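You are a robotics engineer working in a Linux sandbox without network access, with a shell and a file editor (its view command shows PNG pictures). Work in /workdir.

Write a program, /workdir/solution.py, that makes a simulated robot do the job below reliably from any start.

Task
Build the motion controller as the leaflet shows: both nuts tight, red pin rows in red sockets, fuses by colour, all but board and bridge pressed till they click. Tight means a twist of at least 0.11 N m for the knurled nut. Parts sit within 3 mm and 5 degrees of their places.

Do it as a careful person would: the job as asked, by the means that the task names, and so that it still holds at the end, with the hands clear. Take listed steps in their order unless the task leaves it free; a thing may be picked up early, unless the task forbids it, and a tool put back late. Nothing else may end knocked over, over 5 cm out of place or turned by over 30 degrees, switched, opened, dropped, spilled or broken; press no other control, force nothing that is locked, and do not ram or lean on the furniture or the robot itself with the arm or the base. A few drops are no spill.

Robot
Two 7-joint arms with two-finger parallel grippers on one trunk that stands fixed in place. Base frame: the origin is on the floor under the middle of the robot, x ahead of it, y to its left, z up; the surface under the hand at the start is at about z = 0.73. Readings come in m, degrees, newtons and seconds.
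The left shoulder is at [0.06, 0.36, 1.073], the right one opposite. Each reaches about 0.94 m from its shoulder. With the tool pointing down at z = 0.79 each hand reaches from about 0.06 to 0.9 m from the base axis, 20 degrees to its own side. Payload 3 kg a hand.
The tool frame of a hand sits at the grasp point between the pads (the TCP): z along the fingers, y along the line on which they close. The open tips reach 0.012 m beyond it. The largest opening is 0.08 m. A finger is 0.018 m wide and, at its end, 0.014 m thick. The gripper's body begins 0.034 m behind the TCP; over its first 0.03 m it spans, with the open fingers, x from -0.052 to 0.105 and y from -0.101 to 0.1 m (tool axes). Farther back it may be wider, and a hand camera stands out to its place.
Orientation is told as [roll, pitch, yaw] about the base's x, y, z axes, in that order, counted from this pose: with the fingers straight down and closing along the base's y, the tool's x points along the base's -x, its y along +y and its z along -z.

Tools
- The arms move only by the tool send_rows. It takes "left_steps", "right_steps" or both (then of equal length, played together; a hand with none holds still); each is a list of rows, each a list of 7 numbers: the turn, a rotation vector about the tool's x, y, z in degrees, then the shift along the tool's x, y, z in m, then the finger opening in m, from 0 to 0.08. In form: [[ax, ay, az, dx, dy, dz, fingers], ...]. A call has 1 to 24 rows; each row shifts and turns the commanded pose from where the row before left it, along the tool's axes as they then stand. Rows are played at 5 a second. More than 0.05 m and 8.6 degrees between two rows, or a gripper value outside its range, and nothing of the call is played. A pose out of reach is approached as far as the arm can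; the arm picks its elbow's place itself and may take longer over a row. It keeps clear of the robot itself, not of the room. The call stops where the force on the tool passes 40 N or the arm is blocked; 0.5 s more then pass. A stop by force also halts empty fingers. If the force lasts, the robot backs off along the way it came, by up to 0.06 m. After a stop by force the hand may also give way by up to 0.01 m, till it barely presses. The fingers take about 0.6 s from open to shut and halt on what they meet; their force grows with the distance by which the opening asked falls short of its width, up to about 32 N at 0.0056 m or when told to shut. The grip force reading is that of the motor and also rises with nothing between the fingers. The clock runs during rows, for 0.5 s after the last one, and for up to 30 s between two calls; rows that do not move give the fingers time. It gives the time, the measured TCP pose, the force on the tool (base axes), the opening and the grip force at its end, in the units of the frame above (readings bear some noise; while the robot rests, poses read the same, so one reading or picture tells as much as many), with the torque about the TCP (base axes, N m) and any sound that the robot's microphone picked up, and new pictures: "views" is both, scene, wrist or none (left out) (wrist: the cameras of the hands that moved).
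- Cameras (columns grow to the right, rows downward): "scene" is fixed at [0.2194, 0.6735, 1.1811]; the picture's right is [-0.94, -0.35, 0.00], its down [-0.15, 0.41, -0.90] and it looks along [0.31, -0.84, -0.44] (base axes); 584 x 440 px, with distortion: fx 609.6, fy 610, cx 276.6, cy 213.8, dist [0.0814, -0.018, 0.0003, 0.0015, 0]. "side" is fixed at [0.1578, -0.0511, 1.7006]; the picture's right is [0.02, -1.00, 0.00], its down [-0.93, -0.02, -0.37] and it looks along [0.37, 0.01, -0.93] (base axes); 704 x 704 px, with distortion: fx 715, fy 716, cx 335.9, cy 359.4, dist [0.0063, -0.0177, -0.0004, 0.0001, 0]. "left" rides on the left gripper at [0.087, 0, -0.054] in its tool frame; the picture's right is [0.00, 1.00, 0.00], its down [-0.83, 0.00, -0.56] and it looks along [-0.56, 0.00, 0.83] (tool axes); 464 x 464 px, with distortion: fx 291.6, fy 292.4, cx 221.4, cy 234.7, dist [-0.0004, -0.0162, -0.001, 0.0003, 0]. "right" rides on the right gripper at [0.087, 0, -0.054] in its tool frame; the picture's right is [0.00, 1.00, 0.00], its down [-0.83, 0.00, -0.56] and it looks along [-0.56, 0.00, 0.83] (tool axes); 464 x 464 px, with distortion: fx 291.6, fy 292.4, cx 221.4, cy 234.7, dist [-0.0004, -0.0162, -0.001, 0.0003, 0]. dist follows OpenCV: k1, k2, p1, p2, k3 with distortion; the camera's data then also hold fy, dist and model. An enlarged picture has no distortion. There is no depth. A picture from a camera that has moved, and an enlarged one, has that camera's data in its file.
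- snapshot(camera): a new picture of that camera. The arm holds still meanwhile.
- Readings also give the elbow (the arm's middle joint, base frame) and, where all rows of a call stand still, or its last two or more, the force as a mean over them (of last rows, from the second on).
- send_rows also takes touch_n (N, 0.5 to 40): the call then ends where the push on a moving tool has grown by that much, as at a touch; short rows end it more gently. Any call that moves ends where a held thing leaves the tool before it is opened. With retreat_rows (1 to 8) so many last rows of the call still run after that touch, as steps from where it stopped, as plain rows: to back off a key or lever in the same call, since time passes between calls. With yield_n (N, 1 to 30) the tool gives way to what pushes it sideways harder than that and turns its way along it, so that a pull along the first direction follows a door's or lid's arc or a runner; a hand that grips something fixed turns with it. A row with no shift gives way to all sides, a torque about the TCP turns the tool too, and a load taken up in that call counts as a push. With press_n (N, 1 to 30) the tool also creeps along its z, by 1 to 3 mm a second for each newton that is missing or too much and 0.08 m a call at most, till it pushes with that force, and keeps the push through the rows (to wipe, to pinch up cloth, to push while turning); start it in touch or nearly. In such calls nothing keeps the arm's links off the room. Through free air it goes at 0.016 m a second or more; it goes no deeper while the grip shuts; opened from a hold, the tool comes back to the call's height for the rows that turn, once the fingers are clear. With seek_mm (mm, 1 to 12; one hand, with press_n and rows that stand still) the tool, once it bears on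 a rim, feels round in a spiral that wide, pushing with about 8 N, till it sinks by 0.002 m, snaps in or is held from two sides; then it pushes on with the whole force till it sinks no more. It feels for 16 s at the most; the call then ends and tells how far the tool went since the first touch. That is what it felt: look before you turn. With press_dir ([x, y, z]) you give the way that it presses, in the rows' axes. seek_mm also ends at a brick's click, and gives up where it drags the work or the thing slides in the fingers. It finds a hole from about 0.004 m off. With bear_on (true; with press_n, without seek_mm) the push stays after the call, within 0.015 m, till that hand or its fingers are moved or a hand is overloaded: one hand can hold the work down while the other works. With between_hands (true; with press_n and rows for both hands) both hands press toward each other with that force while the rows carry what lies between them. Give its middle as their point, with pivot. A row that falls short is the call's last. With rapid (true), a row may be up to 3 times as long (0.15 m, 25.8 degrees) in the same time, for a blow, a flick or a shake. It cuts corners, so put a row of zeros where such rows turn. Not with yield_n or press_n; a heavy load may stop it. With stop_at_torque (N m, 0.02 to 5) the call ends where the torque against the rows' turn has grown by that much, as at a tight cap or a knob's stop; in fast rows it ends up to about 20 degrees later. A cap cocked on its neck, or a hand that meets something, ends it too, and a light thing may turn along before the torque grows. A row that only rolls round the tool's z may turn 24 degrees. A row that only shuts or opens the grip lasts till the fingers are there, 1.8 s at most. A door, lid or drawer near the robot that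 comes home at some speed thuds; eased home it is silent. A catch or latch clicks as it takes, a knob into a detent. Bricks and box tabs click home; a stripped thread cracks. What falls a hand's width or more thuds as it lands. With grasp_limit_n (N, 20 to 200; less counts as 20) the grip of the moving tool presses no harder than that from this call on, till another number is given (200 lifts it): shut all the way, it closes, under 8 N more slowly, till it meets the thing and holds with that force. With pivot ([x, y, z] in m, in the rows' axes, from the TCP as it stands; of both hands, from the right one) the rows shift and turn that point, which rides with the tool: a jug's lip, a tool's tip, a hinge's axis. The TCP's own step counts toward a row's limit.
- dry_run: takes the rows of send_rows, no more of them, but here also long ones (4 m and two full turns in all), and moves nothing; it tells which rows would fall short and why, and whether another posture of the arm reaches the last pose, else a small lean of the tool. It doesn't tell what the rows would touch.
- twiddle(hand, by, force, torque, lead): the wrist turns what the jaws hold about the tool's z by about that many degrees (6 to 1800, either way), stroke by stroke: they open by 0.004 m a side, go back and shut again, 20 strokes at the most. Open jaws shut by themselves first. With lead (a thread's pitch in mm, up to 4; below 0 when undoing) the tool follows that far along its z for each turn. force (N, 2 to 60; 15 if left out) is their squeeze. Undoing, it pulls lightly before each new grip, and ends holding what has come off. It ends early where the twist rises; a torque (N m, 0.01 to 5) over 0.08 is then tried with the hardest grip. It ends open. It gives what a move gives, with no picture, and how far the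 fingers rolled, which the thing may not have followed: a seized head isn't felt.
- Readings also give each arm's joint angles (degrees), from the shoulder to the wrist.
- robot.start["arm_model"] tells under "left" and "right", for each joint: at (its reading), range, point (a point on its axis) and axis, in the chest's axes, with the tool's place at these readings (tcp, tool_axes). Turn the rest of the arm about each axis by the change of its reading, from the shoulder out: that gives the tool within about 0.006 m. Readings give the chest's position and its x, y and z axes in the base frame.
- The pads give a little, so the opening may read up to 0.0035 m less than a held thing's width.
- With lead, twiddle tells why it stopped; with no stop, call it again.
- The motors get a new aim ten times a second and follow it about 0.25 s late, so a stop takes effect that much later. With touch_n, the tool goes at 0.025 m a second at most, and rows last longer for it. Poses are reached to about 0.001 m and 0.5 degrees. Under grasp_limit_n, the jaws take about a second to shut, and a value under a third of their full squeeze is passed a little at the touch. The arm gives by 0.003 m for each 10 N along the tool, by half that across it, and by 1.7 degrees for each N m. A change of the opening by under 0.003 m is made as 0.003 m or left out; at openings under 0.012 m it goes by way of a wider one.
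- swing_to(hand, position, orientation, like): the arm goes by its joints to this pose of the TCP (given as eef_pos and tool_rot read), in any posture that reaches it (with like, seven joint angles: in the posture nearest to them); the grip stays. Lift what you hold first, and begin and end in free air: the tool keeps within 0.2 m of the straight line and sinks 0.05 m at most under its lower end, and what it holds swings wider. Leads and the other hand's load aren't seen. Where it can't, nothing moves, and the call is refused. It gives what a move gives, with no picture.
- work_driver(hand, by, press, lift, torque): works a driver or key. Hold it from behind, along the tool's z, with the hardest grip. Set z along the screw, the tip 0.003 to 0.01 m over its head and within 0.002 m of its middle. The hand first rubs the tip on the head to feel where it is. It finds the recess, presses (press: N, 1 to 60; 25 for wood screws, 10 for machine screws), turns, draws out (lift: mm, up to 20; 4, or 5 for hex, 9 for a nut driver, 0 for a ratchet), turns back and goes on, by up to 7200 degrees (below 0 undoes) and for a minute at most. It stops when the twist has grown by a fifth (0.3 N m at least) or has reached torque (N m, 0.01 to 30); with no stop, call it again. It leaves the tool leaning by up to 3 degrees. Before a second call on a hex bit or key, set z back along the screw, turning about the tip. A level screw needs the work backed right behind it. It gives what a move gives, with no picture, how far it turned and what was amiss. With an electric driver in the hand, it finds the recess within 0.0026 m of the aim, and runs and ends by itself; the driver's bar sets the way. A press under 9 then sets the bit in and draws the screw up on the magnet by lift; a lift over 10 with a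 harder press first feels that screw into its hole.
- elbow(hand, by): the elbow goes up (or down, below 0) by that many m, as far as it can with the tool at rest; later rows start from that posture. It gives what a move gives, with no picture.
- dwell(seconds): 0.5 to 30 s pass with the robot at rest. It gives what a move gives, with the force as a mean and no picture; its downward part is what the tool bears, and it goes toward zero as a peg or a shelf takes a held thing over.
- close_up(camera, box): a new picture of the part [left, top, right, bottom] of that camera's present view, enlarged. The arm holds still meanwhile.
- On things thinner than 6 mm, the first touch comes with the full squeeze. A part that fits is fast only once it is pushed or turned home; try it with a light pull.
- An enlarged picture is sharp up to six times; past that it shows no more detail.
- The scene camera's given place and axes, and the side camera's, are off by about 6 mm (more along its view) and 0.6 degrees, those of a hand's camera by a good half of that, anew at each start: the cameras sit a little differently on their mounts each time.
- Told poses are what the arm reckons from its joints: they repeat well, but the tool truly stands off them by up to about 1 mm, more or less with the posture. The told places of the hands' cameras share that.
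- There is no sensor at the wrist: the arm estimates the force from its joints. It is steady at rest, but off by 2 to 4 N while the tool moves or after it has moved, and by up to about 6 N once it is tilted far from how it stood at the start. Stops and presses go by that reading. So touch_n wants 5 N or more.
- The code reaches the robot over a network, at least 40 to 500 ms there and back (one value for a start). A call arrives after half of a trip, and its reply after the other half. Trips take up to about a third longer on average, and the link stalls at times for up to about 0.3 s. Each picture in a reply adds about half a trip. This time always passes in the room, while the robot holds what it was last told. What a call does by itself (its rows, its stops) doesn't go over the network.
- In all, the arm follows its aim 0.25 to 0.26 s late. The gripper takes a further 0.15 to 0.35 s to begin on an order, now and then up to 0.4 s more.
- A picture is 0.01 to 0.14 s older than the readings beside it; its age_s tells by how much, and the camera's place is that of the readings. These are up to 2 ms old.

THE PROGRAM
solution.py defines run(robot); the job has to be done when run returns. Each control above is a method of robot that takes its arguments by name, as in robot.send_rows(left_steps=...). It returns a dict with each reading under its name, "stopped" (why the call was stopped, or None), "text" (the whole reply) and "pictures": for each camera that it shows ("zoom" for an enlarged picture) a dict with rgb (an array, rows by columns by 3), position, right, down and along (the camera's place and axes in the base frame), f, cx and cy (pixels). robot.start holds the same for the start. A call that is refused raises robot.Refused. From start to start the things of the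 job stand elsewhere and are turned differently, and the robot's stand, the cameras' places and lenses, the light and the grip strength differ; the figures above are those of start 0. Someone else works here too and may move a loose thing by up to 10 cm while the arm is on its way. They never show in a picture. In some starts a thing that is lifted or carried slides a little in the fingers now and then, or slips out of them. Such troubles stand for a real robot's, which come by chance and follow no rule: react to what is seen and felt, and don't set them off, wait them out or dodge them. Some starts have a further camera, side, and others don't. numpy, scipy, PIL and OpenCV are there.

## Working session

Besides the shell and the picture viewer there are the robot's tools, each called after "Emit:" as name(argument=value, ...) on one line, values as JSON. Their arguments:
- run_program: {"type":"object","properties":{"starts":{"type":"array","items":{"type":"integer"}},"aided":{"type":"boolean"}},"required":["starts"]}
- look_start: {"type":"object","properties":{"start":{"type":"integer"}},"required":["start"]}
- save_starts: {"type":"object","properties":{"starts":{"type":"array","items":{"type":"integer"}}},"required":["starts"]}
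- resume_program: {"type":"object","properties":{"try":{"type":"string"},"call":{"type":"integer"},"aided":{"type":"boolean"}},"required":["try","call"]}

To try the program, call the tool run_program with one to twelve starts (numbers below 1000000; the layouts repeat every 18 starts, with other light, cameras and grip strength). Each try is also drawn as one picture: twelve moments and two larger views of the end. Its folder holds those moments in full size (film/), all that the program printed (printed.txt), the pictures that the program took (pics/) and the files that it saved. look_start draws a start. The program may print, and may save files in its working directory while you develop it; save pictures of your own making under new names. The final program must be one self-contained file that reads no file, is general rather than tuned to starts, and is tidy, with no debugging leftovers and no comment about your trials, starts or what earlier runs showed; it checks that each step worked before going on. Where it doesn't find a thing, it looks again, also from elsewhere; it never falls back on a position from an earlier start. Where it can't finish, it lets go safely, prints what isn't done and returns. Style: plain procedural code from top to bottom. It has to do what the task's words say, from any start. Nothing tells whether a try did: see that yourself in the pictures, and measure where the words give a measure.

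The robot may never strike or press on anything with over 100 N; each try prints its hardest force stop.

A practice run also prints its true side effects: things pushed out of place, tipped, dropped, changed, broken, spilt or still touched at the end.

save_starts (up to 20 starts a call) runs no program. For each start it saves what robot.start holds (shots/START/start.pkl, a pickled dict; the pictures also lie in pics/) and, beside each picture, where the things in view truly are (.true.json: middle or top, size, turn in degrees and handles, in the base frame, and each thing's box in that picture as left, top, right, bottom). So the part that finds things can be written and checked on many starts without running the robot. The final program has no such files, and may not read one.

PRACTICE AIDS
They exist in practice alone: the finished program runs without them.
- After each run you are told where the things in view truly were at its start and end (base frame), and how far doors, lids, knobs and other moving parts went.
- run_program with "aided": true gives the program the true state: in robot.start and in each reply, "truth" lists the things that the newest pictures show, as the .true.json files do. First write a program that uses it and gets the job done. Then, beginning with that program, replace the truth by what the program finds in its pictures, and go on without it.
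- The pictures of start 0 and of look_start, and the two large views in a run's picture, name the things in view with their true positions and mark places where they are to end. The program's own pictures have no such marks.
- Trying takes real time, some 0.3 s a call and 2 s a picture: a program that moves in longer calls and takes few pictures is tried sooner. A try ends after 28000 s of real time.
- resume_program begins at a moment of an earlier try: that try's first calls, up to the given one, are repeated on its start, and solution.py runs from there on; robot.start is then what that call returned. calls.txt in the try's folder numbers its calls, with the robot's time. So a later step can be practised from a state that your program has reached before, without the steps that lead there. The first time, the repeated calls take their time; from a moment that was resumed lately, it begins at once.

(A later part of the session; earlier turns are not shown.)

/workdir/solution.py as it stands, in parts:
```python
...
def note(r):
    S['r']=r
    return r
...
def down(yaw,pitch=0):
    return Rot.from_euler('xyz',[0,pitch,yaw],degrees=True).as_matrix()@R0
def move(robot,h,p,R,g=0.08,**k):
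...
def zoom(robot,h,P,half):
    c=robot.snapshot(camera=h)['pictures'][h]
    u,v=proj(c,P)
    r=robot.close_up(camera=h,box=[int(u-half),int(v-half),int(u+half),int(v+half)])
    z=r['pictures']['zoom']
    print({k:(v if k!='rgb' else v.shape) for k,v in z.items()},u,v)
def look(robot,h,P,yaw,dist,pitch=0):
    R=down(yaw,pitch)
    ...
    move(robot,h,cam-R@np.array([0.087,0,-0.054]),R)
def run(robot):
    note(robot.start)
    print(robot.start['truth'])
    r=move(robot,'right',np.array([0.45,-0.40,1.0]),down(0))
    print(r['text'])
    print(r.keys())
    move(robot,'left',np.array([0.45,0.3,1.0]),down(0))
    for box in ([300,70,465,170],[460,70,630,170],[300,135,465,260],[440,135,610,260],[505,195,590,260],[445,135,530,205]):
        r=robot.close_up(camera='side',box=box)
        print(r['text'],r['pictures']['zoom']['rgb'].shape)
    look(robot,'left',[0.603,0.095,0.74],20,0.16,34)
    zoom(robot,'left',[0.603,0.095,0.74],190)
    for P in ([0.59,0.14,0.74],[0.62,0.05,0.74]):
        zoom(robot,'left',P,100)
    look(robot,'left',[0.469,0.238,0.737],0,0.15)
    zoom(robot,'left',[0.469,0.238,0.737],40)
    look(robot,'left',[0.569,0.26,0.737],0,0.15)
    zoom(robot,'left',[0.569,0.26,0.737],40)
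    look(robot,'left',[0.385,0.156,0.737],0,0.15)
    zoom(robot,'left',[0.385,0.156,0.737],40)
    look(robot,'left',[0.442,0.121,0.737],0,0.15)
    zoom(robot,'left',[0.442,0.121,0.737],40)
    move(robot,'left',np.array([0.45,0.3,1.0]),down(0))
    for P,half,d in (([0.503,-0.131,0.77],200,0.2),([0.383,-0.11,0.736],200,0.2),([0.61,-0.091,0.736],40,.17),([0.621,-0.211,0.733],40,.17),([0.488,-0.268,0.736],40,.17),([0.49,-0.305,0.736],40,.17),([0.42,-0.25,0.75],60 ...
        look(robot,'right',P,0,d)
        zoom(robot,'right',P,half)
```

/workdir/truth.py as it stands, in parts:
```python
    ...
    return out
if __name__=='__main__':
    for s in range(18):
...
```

```bash
cd /workdir; ls runs runs/002_start0 runs/002_start0/pics; cut -c1-600 runs/002_start0/printed.txt | head -60; head -20 runs/002_start0/calls.txt | cut -c1-200
```

```text
runs:
002_start0

runs/002_start0:
calls.txt
film
film.png
pics
printed.txt
solution.py

runs/002_start0/pics:
000_left.json
000_left.png
000_right.json
000_right.png
000_scene.json
000_scene.png
000_side.json
000_side.png
003_zoom.json
003_zoom.png
004_zoom.json
004_zoom.png
005_zoom.json
005_zoom.png
006_zoom.json
006_zoom.png
007_zoom.json
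007_zoom.png
008_zoom.json
008_zoom.png
011_left.json
011_left.png
012_zoom.json
012_zoom.png
013_left.json
013_left.png
014_zoom.json
014_zoom.png
015_left.json
015_left.png
016_zoom.json
016_zoom.png
019_left.json
019_left.png
020_zoom.json
020_zoom.png
022_left.json
022_left.png
023_zoom.json
023_zoom.png
025_left.json
025_left.png
026_zoom.json
026_zoom.png
028_left.json
028_left.png
030_zoom.json
030_zoom.png
033_right.json
033_right.png
034_zoom.json
034_zoom.png
037_right.json
037_right.png
038_zoom.json
038_zoom.png
040_right.json
040_right.png
041_zoom.json
041_zoom.png
044_right.json
044_right.png
045_zoom.json
045_zoom.png
047_right.json
047_right.png
048_zoom.json
048_zoom.png
050_right.json
050_right.png
051_zoom.json
051_zoom.png
054_right.json
054_right.png
055_zoom.json
055_zoom.png
057_right.json
057_right.png
058_zoom.json
058_zoom.png
060_right.json
060_right.png
061_zoom.json
061_zoom.png
064_right.json
064_right.png
065_zoom.json
065_zoom.png
067_right.json
067_right.png
068_zoom.json
068_zoom.png
[{'name': 'power supply', 'centre': [0.503, -0.131, 0.755], 'size': [0.215, 0.121, 0.05], 'yaw': -90.0, 'tilt': 0, 'foot_top_z': [0.73, 0.78]}, {'name': 'control board', 'centre': [0.603, 0.095, 0.742], 'size': [0.18, 0.104, 0.024], 'yaw': -70.0, 'tilt': 0, 'foot_top_z': [0.73, 0.754]}, {'name': 'fan bridge', 'centre': [0.383, -0.11, 0.736], 'size': [0.214, 0.048, 0.013], 'yaw': 91.0, 'tilt': 0, 'foot_top_z': [0.73, 0.743]}, {'name': 'stepper driver', 'centre': [0.442, 0.121, 0.737], 'size': [0.016, 0.02, 0.024], 'yaw': -56.0, 'tilt': 103, 'foot_top_z': [0.727, 0.748]}, {'name': 'stepper drive
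move right [ 0.45 -0.4   1.  ] err [ 0.5  0.4 -0.3] [0. 0. 0.] None 2.1
time_s: 2.1
left_eef_pos: [0.4836, 0.0373, 1.0192]
left_tool_rot: [0.0, 0.0, 0.0]
left_force: [-0.2, -0.1, -0.4]
left_wrist_torque: [0.0, 0.0, 0.02]
left_finger_gap: 0.0801
left_grasp_force: 0.1
left_joint angles: [28.9, 0.8, 8.4, 125.7, -0.1, 53.6, 37.4]
left_elbow: [0.1289, 0.3079, 1.388]
right_eef_pos: [0.4505, -0.3996, 0.9997]
right_tool_rot: [0.0, 0.0, 0.0]
right_force: [0.0, 0.4, -1.3]
right_wrist_torque: [-0.05, -0.03, 0.15]
right_finger_gap: 0.0801
right_grasp_force: 0.2
right_joint angles: [-2.9, -21.4, -3.0, 152.6, -1.5, 48.9, -4.7]
right_elbow: [0.021, -0.3621, 1.3969]
right joints allow a turn about the tool's z of: [170.0, -250.0]
chest position: [-0.0002, -0.0, 1.073]
chest axes: [[1.0, 0.0, 0.0001], [0.0, 1.0, 0.0], [-0.0001, 0.0, 1.0]]
dict_keys(['stopped', 'text', 'time_s', 'left_eef_pos', 'left_tool_rot', 'left_force', 'left_wrist_torque', 'left_finger_gap', 'left_grasp_force', 'left_joint angles', 'left_elbow', 'right_eef_pos', 'right_tool_rot', 'right_force', 'right_wrist_torque', 'right_finger_gap', 'right_grasp_force', 'right_joint angles', 'right_elbow', "right joints allow a turn about the tool's z of", 'chest position', 'chest axes', 'truth', 'pictures'])
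move left [0.45 0.3  1.  ] err [-0.9  0.2 -0.3] [-0.2  0.   0. ] None 4.2
4.27 times; it has an f, cx and cy of its own (704, 704, 3)
4.14 times; it has an f, cx and cy of its own (704, 704, 3)
4.27 times; it has an f, cx and cy of its own (704, 704, 3)
4.14 times; it has an f, cx and cy of its own (704, 704, 3)
8.29 times; it has an f, cx and cy of its own (704, 704, 3)
8.29 times; it has an f, cx and cy of its own (704, 704, 3)
move left [0.6418 0.1091 0.8066] err [ 0.9 -0.4 -0.3] [0.09 0.24 0.09] None 7.6
{'position': array([0.603 , 0.0938, 0.8995]), 'right': array([-3.430e-01,  9.394e-01, -8.000e-04]), 'down': array([0.9394, 0.343 , 0.0017]), 'along': array([ 1.9e-03, -1.0e-04, -1.0e+00]), 'f': 351.1, 'cx': 228.8, 'cy': 232.1, 'age_s': 0.051, 'rgb': (464, 464, 3)} 224.14130116184512 234.6904690799171
{'position': array([0.6032, 0.094 , 0.8995]), 'right': array([-0.3434,  0.9392, -0.0011]), 'down': array([0.9392, 0.3434, 0.0025]), 'along': array([ 2.7e-03, -2.0e-04, -1.0e+00]), 'f': 673.1, 'cx': 28.5, 'cy': 219.0, 'age_s': 0.048, 'rgb': (464, 464, 3)} 309.09733260517714 240.7487269223475
{'position': array([0.6031, 0.094 , 0.8995]), 'right': array([-0.3434,  0.9392, -0.0011]), 'down': array([0.9392, 0.3434, 0.0027]), 'along': array([ 2.9e-03, -1.0e-04, -1.0e+00]), 'f': 672.6, 'cx': 432.5, 'cy': 230.6, 'age_s': 0.035, 'rgb': (464, 464, 3)} 135.5904466215398 235.33632337010957
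move left [0.4717 0.238  0.807 ] err [-0.2  0.7 -0.4] [ 0.1 -0.2  0. ] None 10.6
{'position': array([0.3845, 0.2382, 0.8601]), 'right': array([ 6.e-04,  1.e+00, -6.e-04]), 'down': array([ 8.253e-01, -2.000e-04,  5.647e-01]), 'along': array([ 0.5647, -0.0009, -0.8253]), 'f': 1690.9, 'cx': 234.4, 'cy': 230.1, 'age_s': 0.048, 'rgb': (464, 464, 3)} 221.51264561386404 235.15138288356164
move left [0.5717 0.26   0.807 ] err [0.6 0.1 0.8] [0.  0.1 0. ] None 12.1
{'position': array([0.4847, 0.2597, 0.8608]), 'right': array([ 6.e-04,  1.e+00, -5.e-04]), 'down': array([ 8.263e-01, -2.000e-04,  5.632e-01]), 'along': array([ 5.632e-01, -7.000e-04, -8.263e-01]), 'f': 1690.9, 'cx': 228.4, 'cy': 235.7, 'age_s': 0.035, 'rgb': (464, 464, 3)} 222.00891249963217 234.15962867929358
move left [0.3877 0.156  0.807 ] err [-1.1 -0.2 -1.1] [ 0.2 -0.3  0.1] None 14.3
{'position': array([0.2995, 0.1552, 0.8596]), 'right': array([ 2.e-04,  1.e+00, -4.e-04]), 'down': array([8.250e-01, 1.000e-04, 5.651e-01]), 'along': array([ 5.651e-01, -4.000e-04, -8.250e-01]), 'f': 1690.9, 'cx': 216.7, 'cy': 212.7, 'age_s': 0.041, 'rgb': (464, 464, 3)} 224.11042006078702 238.08830739112548
move left [0.4447 0.121  0.807 ] err [0.  0.  0.1] [ 0.   0.1 -0.4] None 15.6
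{'position': array([0.3582, 0.1212, 0.8603]), 'right': array([ 0.0085,  1.    , -0.0057]), 'down': array([ 0.8264, -0.0039,  0.5631]), 'along': array([ 0.5631, -0.0095, -0.8264]), 'f': 1690.9, 'cx': 222.8, 'cy': 235.7, 'age_s': 0.048, 'rgb': (464, 464, 3)} 223.53299074876725 234.42708754669002
move left [0.45 0.3  1.  ] err [-0.7  1.1  0. ] [-0.4  0.3  0. ] None 17.9
move right [ 0.4775 -0.131   0.8814] err [-0.6  1.2 -0.2] [-0.2  0.1  0. ] None 20.2
{'position': array([ 0.3913, -0.1299,  0.9363]), 'right': array([-3.0e-04,  1.0e+00, -2.2e-03]), 'down': array([0.8269, 0.0015, 0.5624]), 'along': array([ 0.5624, -0.0016, -0.8269]), 'f': 332.5, 'cx': 235.0, 'cy': 232.1, 'age_s': 0.056, 'rgb': (464, 464, 3)} 219.1038736311478 234.05511374546253
move right [ 0.3575 -0.11    0.8474] err [ 0.2 -0.7  0.3] [ 0.  -0.1  0. ] None 21.9
{'position': array([ 0.2725, -0.1101,  0.9018]), 'right': array([-5.0e-04,  1.0e+00, -2.1e-03]), 'down': array([0.8266, 0.0016, 0.5629]), 'along': array([ 0.5629, -0.0014, -0.8266]), 'f': 332.7, 'cx': 232.6, 'cy': 235.6, 'age_s': 0.052, 'rgb': (464, 464, 3)} 221.82834494324666 231.69997634274483
move right [ 0.6014 -0.091   0.8226] err [-0.5 -0.7  0.4] [0. 0. 0.] None 25.0
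{'position': array([ 0.5154, -0.0909,  0.8773]), 'right': array([ 2.0e-04,  1.0e+00, -2.3e-03]), 'down': array([0.8268, 0.0011, 0.5626]), 'along': array([ 0.5626, -0.0019, -0.8268]), 'f': 1690.9, 'cx': 234.4, 'cy': 247.4, 'age_s': 0.032, 'rgb': (464, 464, 3)} 221.79403757761727 232.4641822887223
move right [ 0.6124 -0.211   0.8196] err [-0.   1.1 -1.4] [0.2 0.  0. ] None 27.3
{'position': array([ 0.5269, -0.2093,  0.8725]), 'right': array([-7.0e-04,  1.0e+00,  1.3e-03]), 'down': array([ 8.266e-01, -1.000e-04,  5.628e-01]), 'along': array([ 0.5628,  0.0015, -0.8266]), 'f': 1690.9, 'cx': 251.6, 'cy': 241.5, 'age_s': 0.055, 'rgb': (464, 464, 3)} 218.06696052076248 233.64774478705226
move right [ 0.4794 -0.268   0.8226] err [ 0.9 -0.6  0.2] [0.2 0.  0. ] None 29.8
{'position': array([ 0.3947, -0.268 ,  0.8771]), 'right': array([-3.0e-04,  1.0e+00,  1.2e-03]), 'down': array([ 8.263e-01, -5.000e-04,  5.632e-01]), 'along': array([ 0.5632,  0.0012, -0.8263]), 'f': 1690.9, 'cx': 234.4, 'cy': 259.0, 'age_s': 0.055, 'rgb': (464, 464, 3)} 221.05161757855083 230.6240170356059
move right [ 0.4814 -0.305   0.8226] err [-0.4 -0.1 -0.1] [-0.2 -0.2 -0. ] None 31.1
{'position': array([ 0.3951, -0.3039,  0.8765]), 'right': array([ 0.    ,  1.    , -0.0071]), 'down': array([0.8249, 0.004 , 0.5653]), 'along': array([ 0.5654, -0.0059, -0.8249]), 'f': 1690.9, 'cx': 240.0, 'cy': 247.4, 'age_s': 0.035, 'rgb': (464, 464, 3)} 220.94670140032602 232.6637334358751
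move right [ 0.4114 -0.25    0.8366] err [0.3 0.4 0.7] [ 0.   0.2 -0.1] None 32.6
{'position': array([ 0.3264, -0.2487,  0.8916]), 'right': array([ 0.0013,  1.    , -0.0018]), 'down': array([ 8.294e-01, -1.000e-04,  5.587e-01]), 'along': array([ 0.5587, -0.0021, -0.8294]), 'f': 1126.5, 'cx': 241.2, 'cy': 242.1, 'age_s': 0.032, 'rgb': (464, 464, 3)} 219.66772464051166 232.17770689845844
move right [ 0.3834 -0.346   0.8246] err [-0.3 -0.1 -0.8] [-0.1  0.1  0.2] None 34.1
{'position': array([ 0.2978, -0.3453,  0.8782]), 'right': array([-0.0026,  1.    , -0.0052]), 'down': array([0.8275, 0.005 , 0.5613]), 'along': array([ 0.5613, -0.0029, -0.8276]), 'f': 1690.9, 'cx': 234.4, 'cy': 241.5, 'age_s': 0.029, 'rgb': (464, 464, 3)} 221.33364635891556 233.77129068740118
move right [ 0.5114 -0.43    0.8246] err [-0.4 -0.6  0.5] [ 0.1 -0.1 -0.3] None 36.1
1 2.1 s send_rows
2 4.2 s send_rows
3 4.3 s close_up
4 4.4 s close_up
5 4.6 s close_up
6 4.8 s close_up
7 5.0 s close_up
8 5.1 s close_up
9 7.6 s send_rows
10 7.7 s snapshot
11 7.8 s close_up
12 8.0 s snapshot
13 8.2 s close_up
14 8.3 s snapshot
15 8.5 s close_up
16 10.6 s send_rows
17 10.7 s snapshot
18 10.9 s close_up
19 12.1 s send_rows
20 12.2 s snapshot
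```

```bash
cd /workdir; cat > mont.py <<'EOF'
import sys,cv2,numpy as np,os
def mont(files,out,cols=3,size=None,label=True):
    ims=[]
    for f in files:
        i=cv2.imread(f) if isinstance(f,str) else f.copy()
        if size: i=cv2.resize(i,(size,int(size*i.shape[0]/i.shape[1])),interpolation=cv2.INTER_CUBIC if size>i.shape[1] else cv2.INTER_AREA)
        if label and isinstance(f,str): cv2.putText(i,os.path.basename(f)[:-4],(3,14),0,0.5,(0,255,255),1)
        ims.append(i)
    H=max(i.shape[0] for i in ims);W=max(i.shape[1] for i in ims)
    rows=(len(ims)+cols-1)//cols
    g=np.zeros((rows*H,cols*W,3),np.uint8)
    for k,i in enumerate(ims): g[k//cols*H:k//cols*H+i.shape[0],k%cols*W:k%cols*W+i.shape[1]]=i
    cv2.imwrite(out,g,[cv2.IMWRITE_JPEG_QUALITY,92])
if __name__=='__main__':
    mont(sys.argv[4:],sys.argv[1],int(sys.argv[2]),int(sys.argv[3]))
EOF
P=runs/002_start0/pics; python3 mont.py v/a.jpg 3 0 $P/00[3-8]_zoom.png; python3 mont.py v/b.jpg 4 0 $P/0{12,14,16,20,23,26,30,34}_zoom.png;  python3 mont.py v/c.jpg 4 0 $P/0{38,41,45,48,51,55,58,61,65,68}_zoom.png
```

```text
(no output)
```

View /workdir/v/a.jpg

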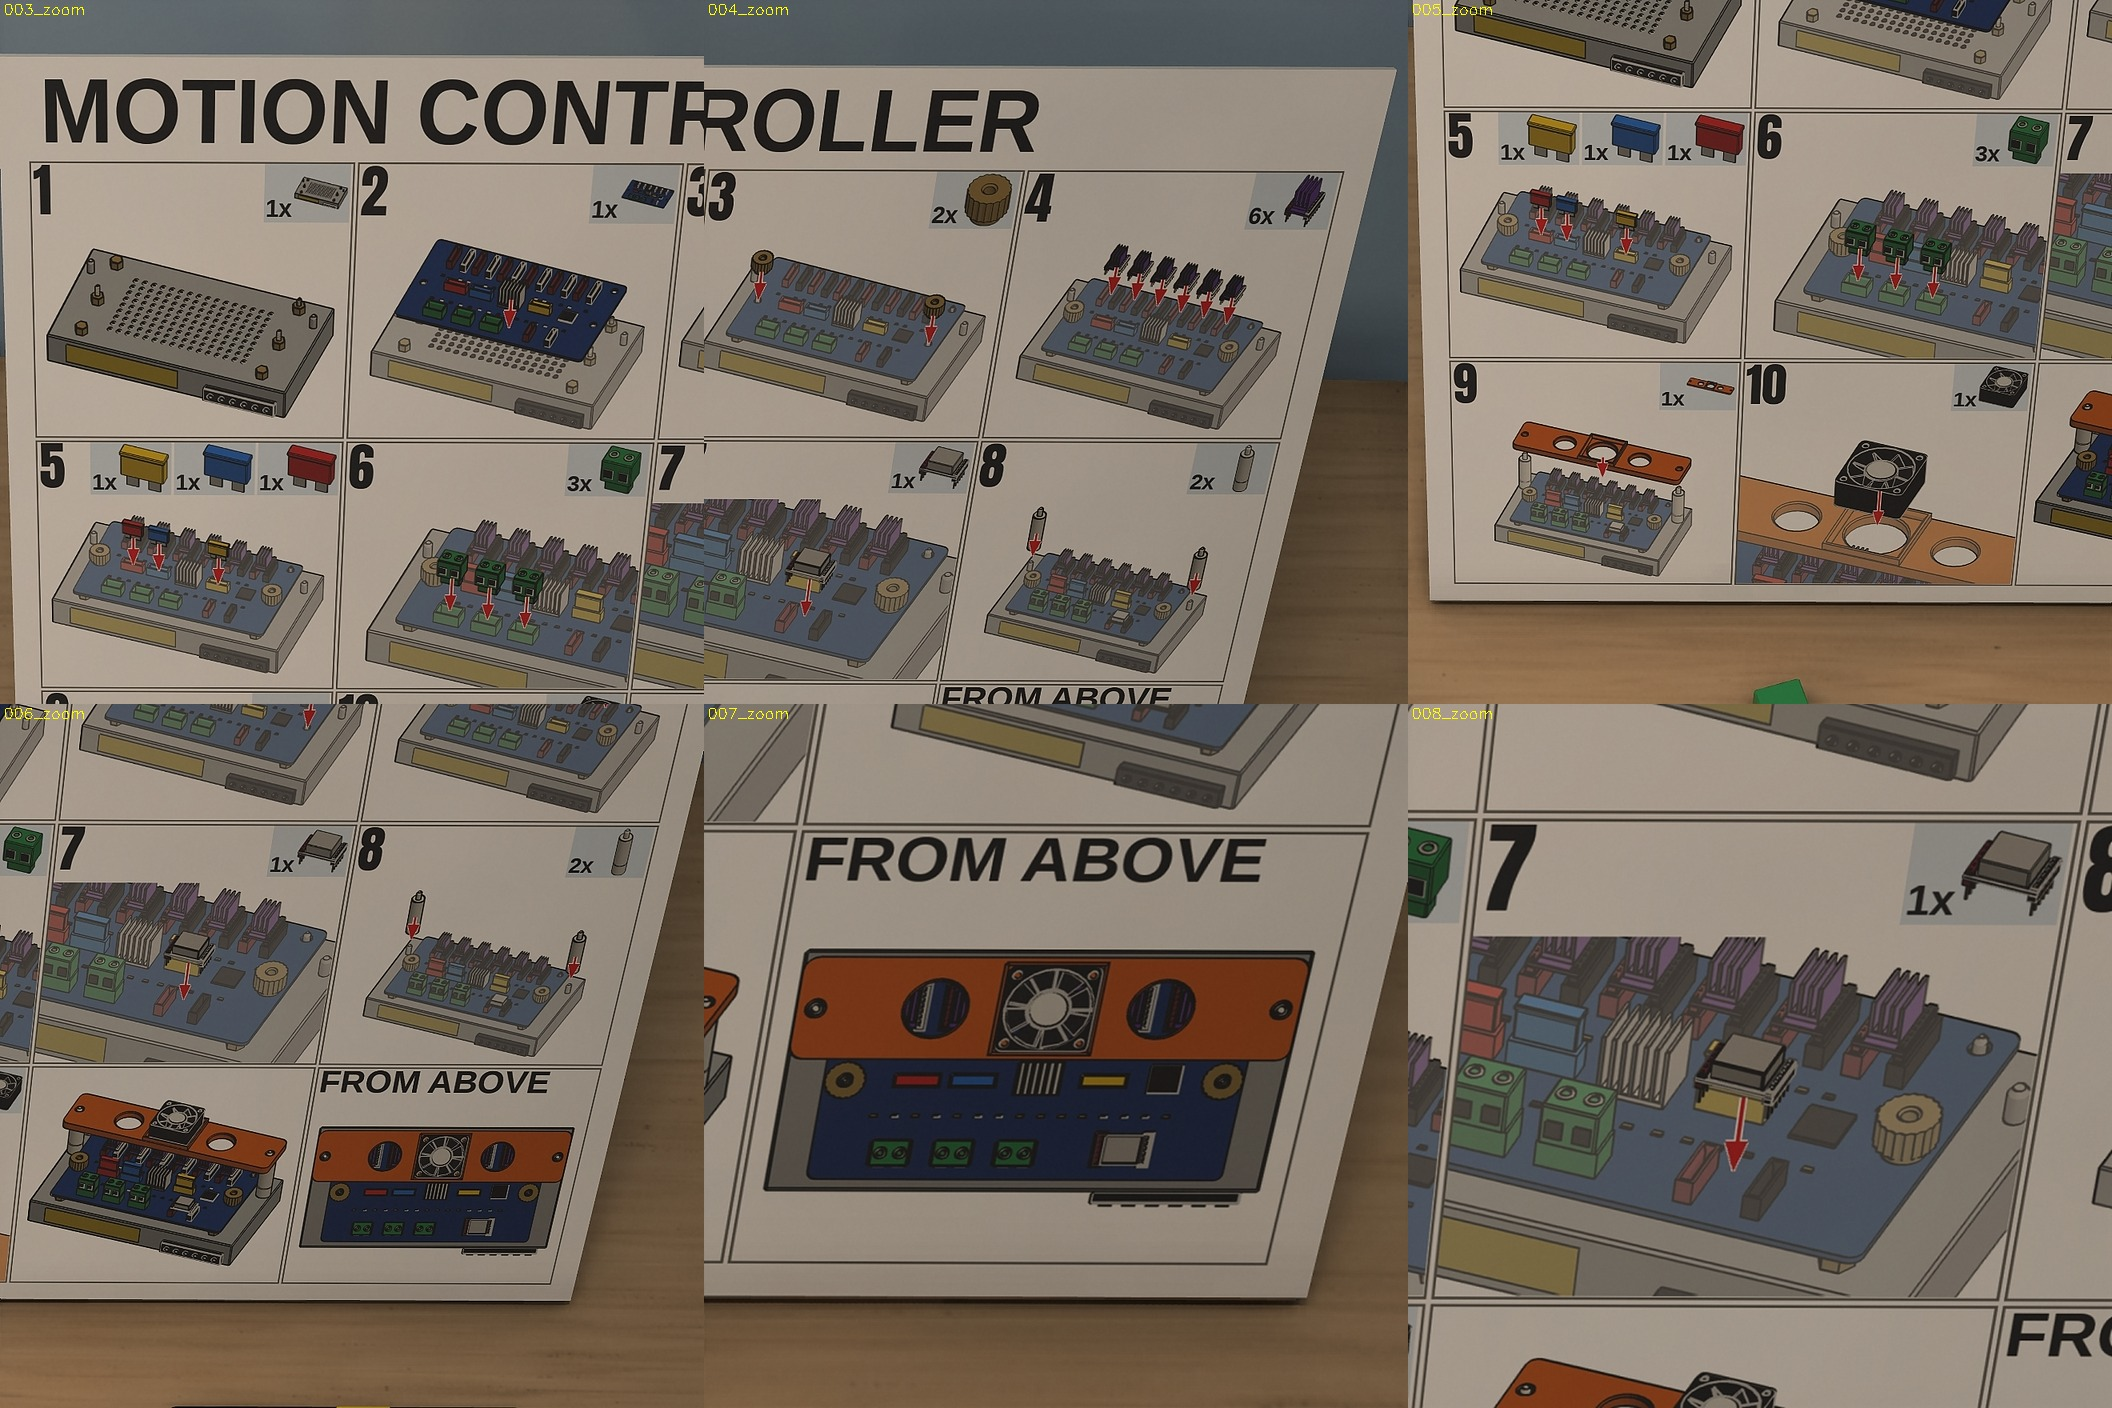

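View /workdir/v/b.jpg

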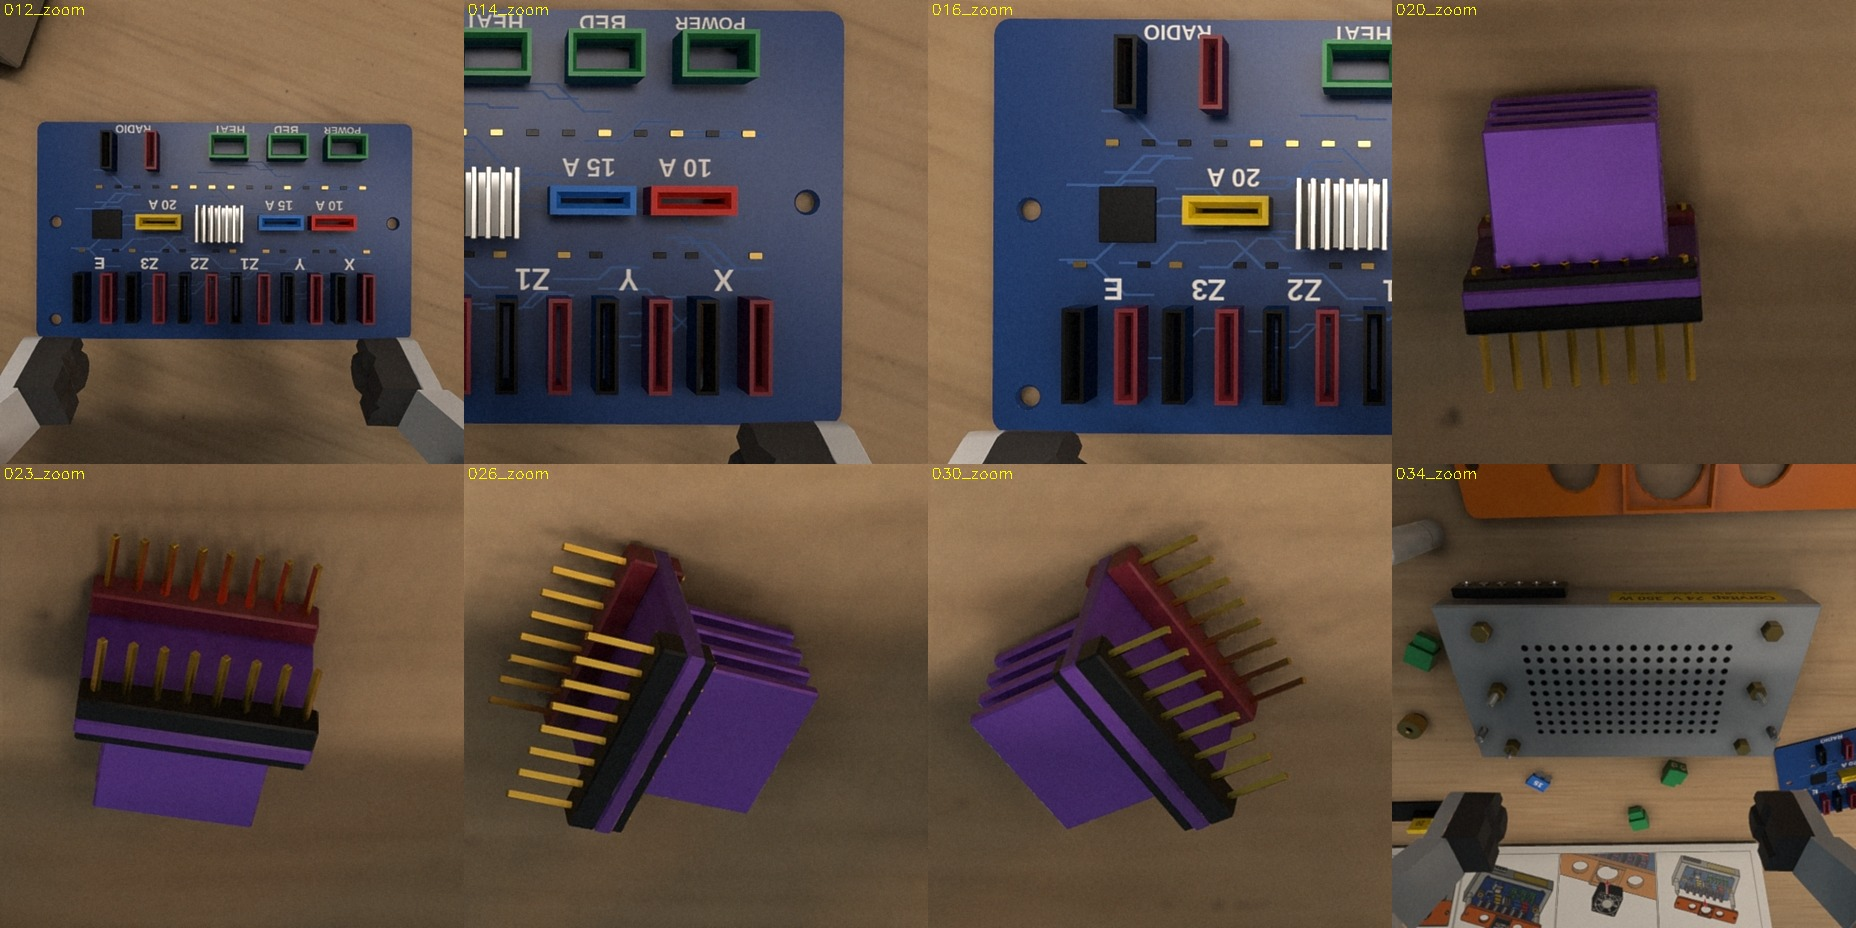

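View /workdir/v/c.jpg

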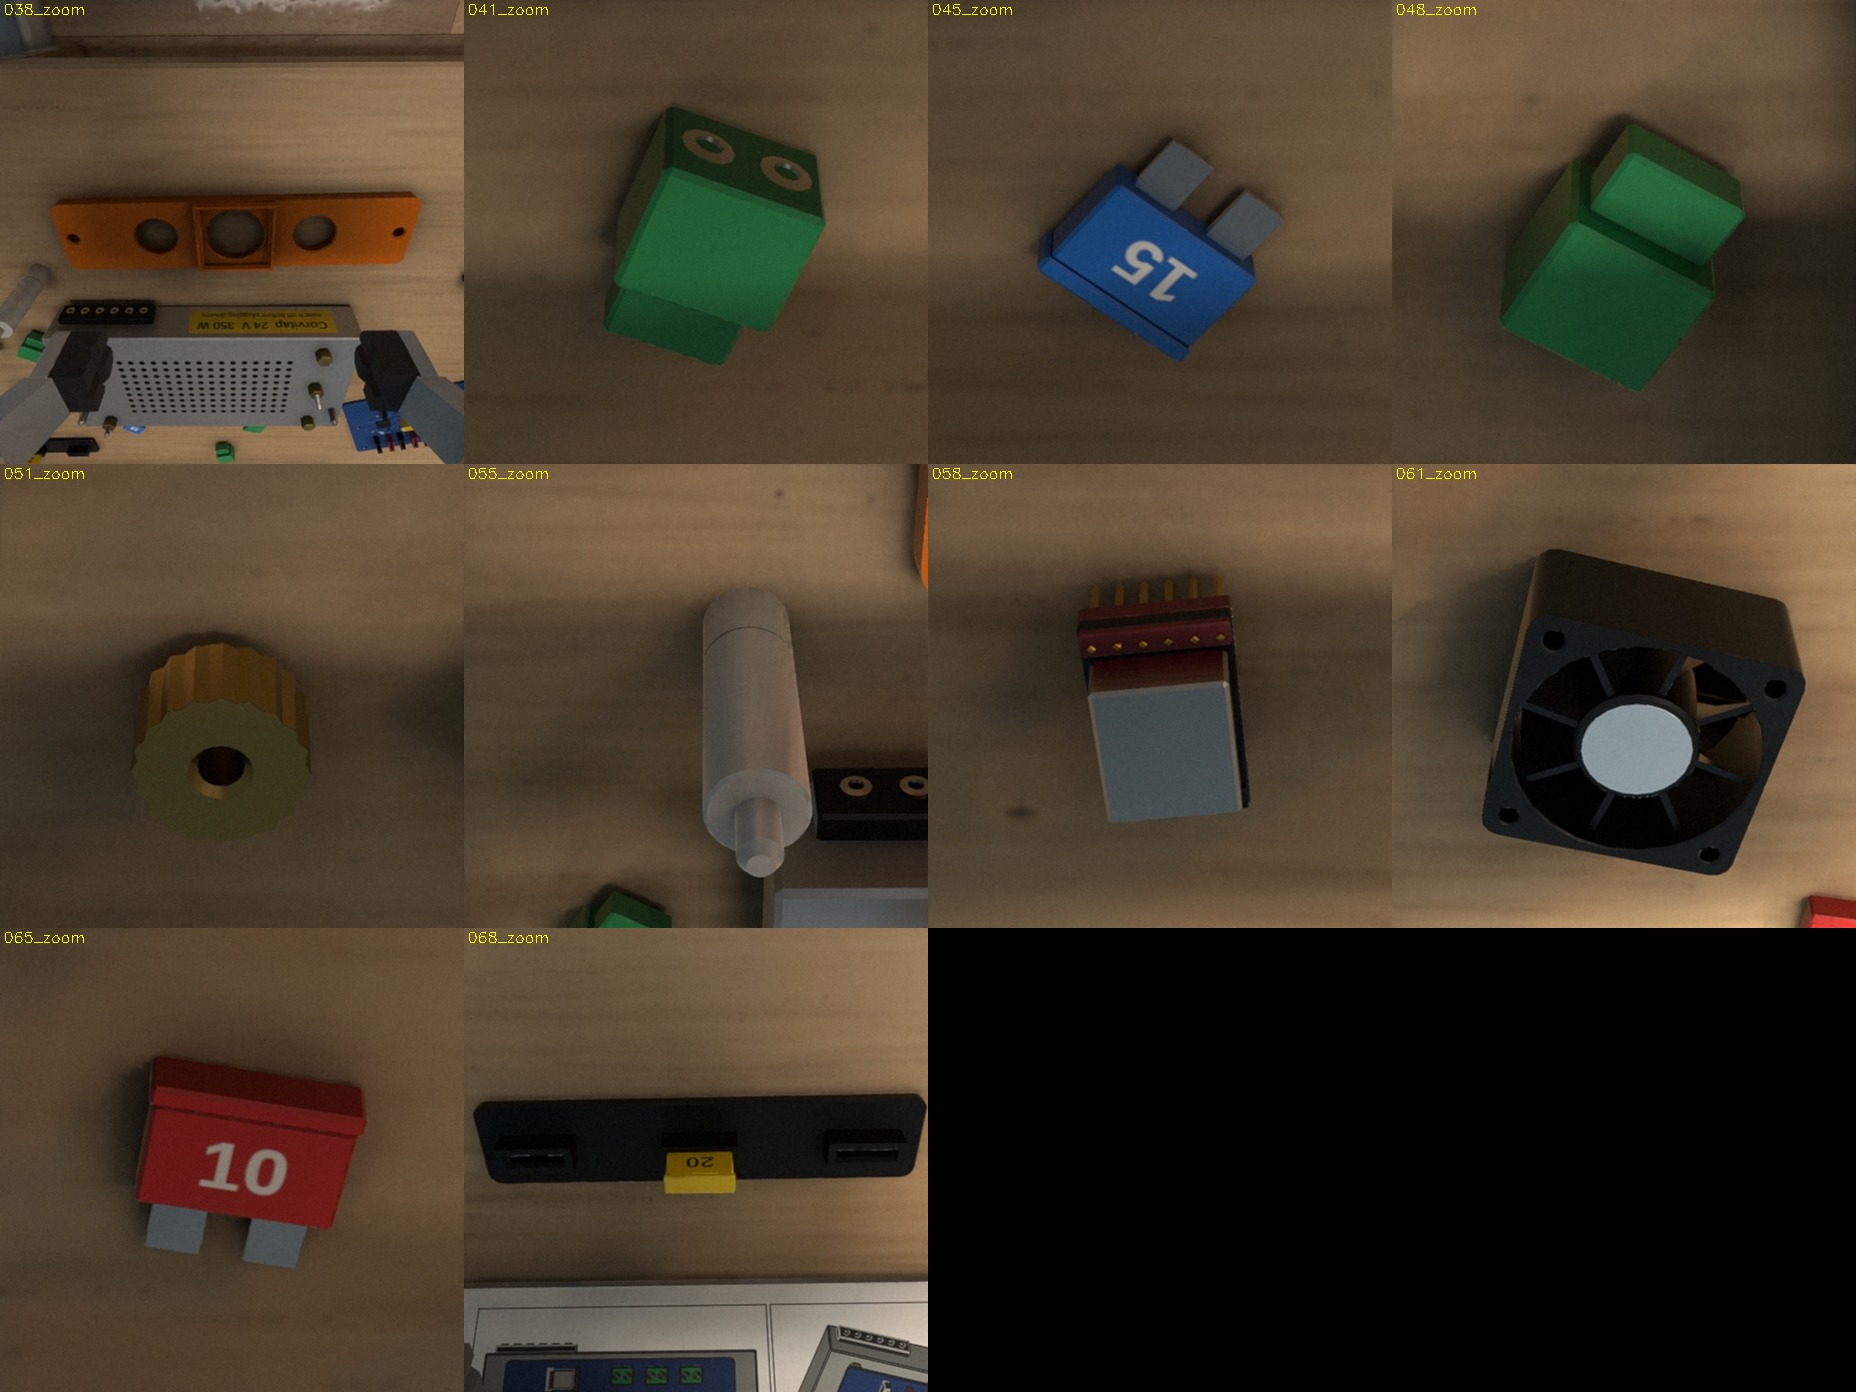

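```bash
cd /workdir; python3 - <<'EOF'
s=open('solution.py').read()
open('lib0.py','w').write(s[:s.index('def run(')].replace("    print({k:(v if k!='rgb' else v.shape) for k,v in z.items()},u,v)\n",""))
EOF
cat lib0.py > solution.py; cat >> solution.py <<'EOF'
def run(robot):
    note(robot.start)
    move(robot,'right',np.array([0.45,-0.40,1.0]),down(0))
    move(robot,'left',np.array([0.45,0.15,1.0]),down(0),g=0.02)
    R=Rot.from_euler('x',80,degrees=True).as_matrix()@down(90)
    move(robot,'right',np.array([0.45,-0.15,0.98]),R)
    for yaw in (0,45,90):
        move(robot,'left',np.array([0.45,0.15,1.0]),down(yaw),g=0.02)
        zoom(robot,'right',[0.45,0.15,1.04],110)
        zoom(robot,'right',[0.45,0.15,1.01],40)
    move(robot,'right',np.array([0.45,-0.40,1.0]),down(0))
    move(robot,'left',np.array([0.45,0.15,1.0]),down(0),g=0.02)
    # fine positioning
    goal=np.array([0.45,0.2,0.9])
    move(robot,'left',goal,down(0),g=0.02)
    for i in range(5):
        move(robot,'left',goal,down(0),g=0.02)
    for i in range(8):
        r=note(robot.send_rows(left_steps=[[0,0,0,0,0.0002,0,0.02]]))
        print(r['left_eef_pos'],r['left_tool_rot'])
    for i in range(4):
        r=note(robot.send_rows(left_steps=[[0,0,0,0,0,0,0.02]]))
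        print(r['left_eef_pos'],r['left_tool_rot'])
    for i in range(8):
        r=note(robot.send_rows(left_steps=[[0,0,0,0.0002,0,0,0.02]]))
        print(r['left_eef_pos'],r['left_tool_rot'])
    # tilt limits at the table
    for pitch in (0,20,30,40,50,60,75,-15,-25,-35,-45):
        R=down(0,pitch)
        P=np.array([0.66,0.33,0.80 if pitch<60 and pitch>-30 else 0.83])
        P[:2]=(0.50,0.40)
        move(robot,'left',P,R,g=0.02)
        r=move(robot,'left',P*[1,1,0]+[0,0,0.73],R,g=0.02,touch_n=6)
        print('PITCH',pitch,r['left_eef_pos'],r['left_tool_rot'],r['left_force'],r['left_wrist_torque'],r['left_joint angles'])
        if pitch in (0,50,-35):
            print(r['text']); robot.snapshot(camera='scene')
        move(robot,'left',P+[0,0,0.03],R,g=0.02)
EOF
```

```text
(no output)
```

Emit:
run_program(starts=[0])

```text
start 0: the program crashed; ended at 7 s after 6 calls; force stops 0; side effects: none; picture: runs/003_start0/film.png
truly, at the start (base frame, m): power supply middle [0.503, -0.131, 0.755], turned -90.0 degrees; control board middle [0.603, 0.095, 0.742], turned -70.0 degrees; fan bridge middle [0.383, -0.11, 0.736], turned 91.0 degrees; stepper driver middle [0.442, 0.121, 0.737], turned -56.0 degrees; stepper driver middle [0.569, 0.26, 0.737], turned -10.0 degrees; stepper driver middle [0.469, 0.238, 0.737], turned -176.0 degrees; stepper driver middle [0.38, 0.204, 0.737], turned -178.0 degrees; stepper driver middle [0.423, 0.058, 0.737], turned 23.0 degrees; stepper driver middle [0.385, 0.156, 0.737], turned 66.0 degrees; radio module middle [0.392, -0.346, 0.738], turned 6.0 degrees; ten amp fuse middle [0.579, -0.39, 0.733], turned -101.0 degrees; fifteen amp fuse middle [0.621, -0.211, 0.733], turned 50.0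 degrees; twenty amp fuse middle [0.665, -0.327, 0.745], turned -89.0 degrees; terminal block middle [0.488, -0.268, 0.736], turned 58.0 degrees; terminal block middle [0.671, -0.121, 0.736], turned 108.0 degrees; terminal block middle [0.61, -0.091, 0.736], turned -112.0 degrees
truly, at the end (base frame, m): power supply middle [0.503, -0.131, 0.755], turned -90.0 degrees; control board middle [0.603, 0.095, 0.742], turned -70.0 degrees; fan bridge middle [0.383, -0.11, 0.736], turned 91.0 degrees; stepper driver middle [0.442, 0.121, 0.737], turned -56.0 degrees; stepper driver middle [0.569, 0.26, 0.737], turned -10.0 degrees; stepper driver middle [0.469, 0.238, 0.737], turned -176.0 degrees; stepper driver middle [0.38, 0.204, 0.737], turned -178.0 degrees; stepper driver middle [0.423, 0.058, 0.737], turned 23.0 degrees; stepper driver middle [0.385, 0.156, 0.737], turned 66.0 degrees; radio module middle [0.392, -0.346, 0.738], turned 6.0 degrees; ten amp fuse middle [0.579, -0.39, 0.733], turned -101.0 degrees; fifteen amp fuse middle [0.621, -0.211, 0.733], turned 50.0 degrees; twenty amp fuse middle [0.665, -0.327, 0.745], turned -89.0 degrees; terminal block middle [0.488, -0.268, 0.736], turned 58.0 degrees; terminal block middle [0.671, -0.121, 0.736], turned 108.0 degrees; terminal block middle [0.61, -0.091, 0.736], turned -112.0 degrees
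move right [ 0.45 -0.4   1.  ] err [-0.5 -0.4 -0.2] [ 0.1 -0.2  0. ] None 1.4
move left [0.45 0.15 1.  ] err [0.2 0.  0.1] [0. 0. 0.] None 3.1
move right [ 0.45 -0.15  0.98] err [ 1.000e-01 -1.607e+02  1.270e+01] [-39.8   39.91 -47.34] stopped in row 7 (right hand): the arm was blocked (forearm on something outside); the commanded pose is now the measured one 5.9
move left [0.45 0.15 1.  ] err [ 0.5 -0.5 -0.2] [0. 0. 0.] None 6.7
Traceback (most recent call last):
  File "solution.py", line 46, in run
    zoom(robot,'right',[0.45,0.15,1.04],110)
    ~~~~^^^^^^^^^^^^^^^^^^^^^^^^^^^^^^^^^^^^
  File "solution.py", line 32, in zoom
    r=robot.close_up(camera=h,box=[int(u-half),int(v-half),int(u+half),int(v+half)])
Refused: 681 is not a number from 0 to 464
```

View /workdir/runs/003_start0/film.png

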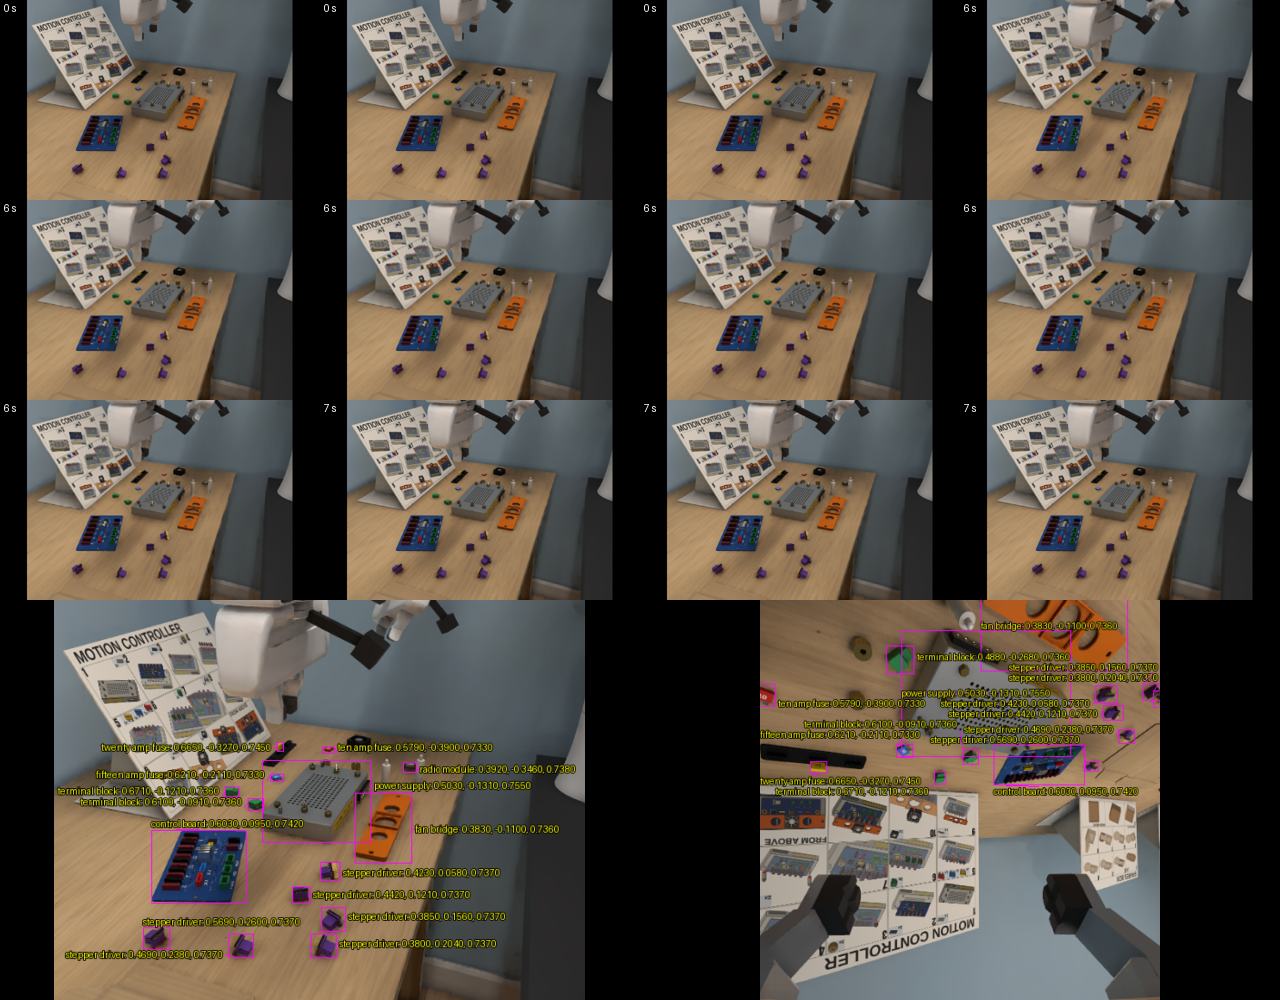

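```bash
cd /workdir; cat lib0.py > solution.py; cat >> solution.py <<'EOF'
def run(robot):
    note(robot.start)
    move(robot,'right',np.array([0.45,-0.20,1.0]),down(0),g=0.02)
    move(robot,'left',np.array([0.45,0.3,1.0]),down(0),g=0.02)
    R=Rot.from_euler('x',-80,degrees=True).as_matrix()@down(-90)
    R=Rot.from_euler('x',-60,degrees=True).as_matrix()@down(-90)
    move(robot,'left',np.array([0.45,0.08,1.06]),R)
    for yaw in (0,45,90):
        move(robot,'right',np.array([0.45,-0.20,1.0]),down(yaw),g=0.02)
        try:
            zoom(robot,'left',[0.45,-0.2,1.04],110)
            zoom(robot,'left',[0.45,-0.2,1.01],40)
        except robot.Refused as e: print(e)
    move(robot,'right',np.array([0.45,-0.30,1.0]),down(0))
    move(robot,'left',np.array([0.45,0.15,1.0]),down(0),g=0.02)
    # fine positioning
    goal=np.array([0.45,0.2,0.9])
    move(robot,'left',goal,down(0),g=0.02)
    for i in range(5):
        move(robot,'left',goal,down(0),g=0.02)
    for i in range(8):
        r=note(robot.send_rows(left_steps=[[0,0,0,0,0.0002,0,0.02]]))
        print(r['left_eef_pos'],r['left_tool_rot'])
    for i in range(4):
        r=note(robot.send_rows(left_steps=[[0,0,0,0,0,0,0.02]]))
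        print(r['left_eef_pos'],r['left_tool_rot'])
    for i in range(8):
        r=note(robot.send_rows(left_steps=[[0,0,0,0.0002,0,0,0.02]]))
        print(r['left_eef_pos'],r['left_tool_rot'])
    # tilt limits at the table
    for pitch in (0,20,30,40,50,60,0,-15,-25,-35,-45):
        R=down(0,pitch)
        P=np.array([0.66,0.33,0.80 if pitch<60 and pitch>-30 else 0.83])
        P[:2]=(0.50,0.40)
        move(robot,'left',P,R,g=0.02)
        r=move(robot,'left',P*[1,1,0]+[0,0,0.73],R,g=0.02,touch_n=6)
        print('PITCH',pitch,r['left_eef_pos'],r['left_tool_rot'],r['left_force'],r['left_wrist_torque'],r['left_joint angles'])
        if pitch in (0,50,-35):
            print(r['text'][:300]); robot.snapshot(camera='scene')
        move(robot,'left',P+[0,0,0.03],R,g=0.02)
EOF
```

```text
(no output)
```

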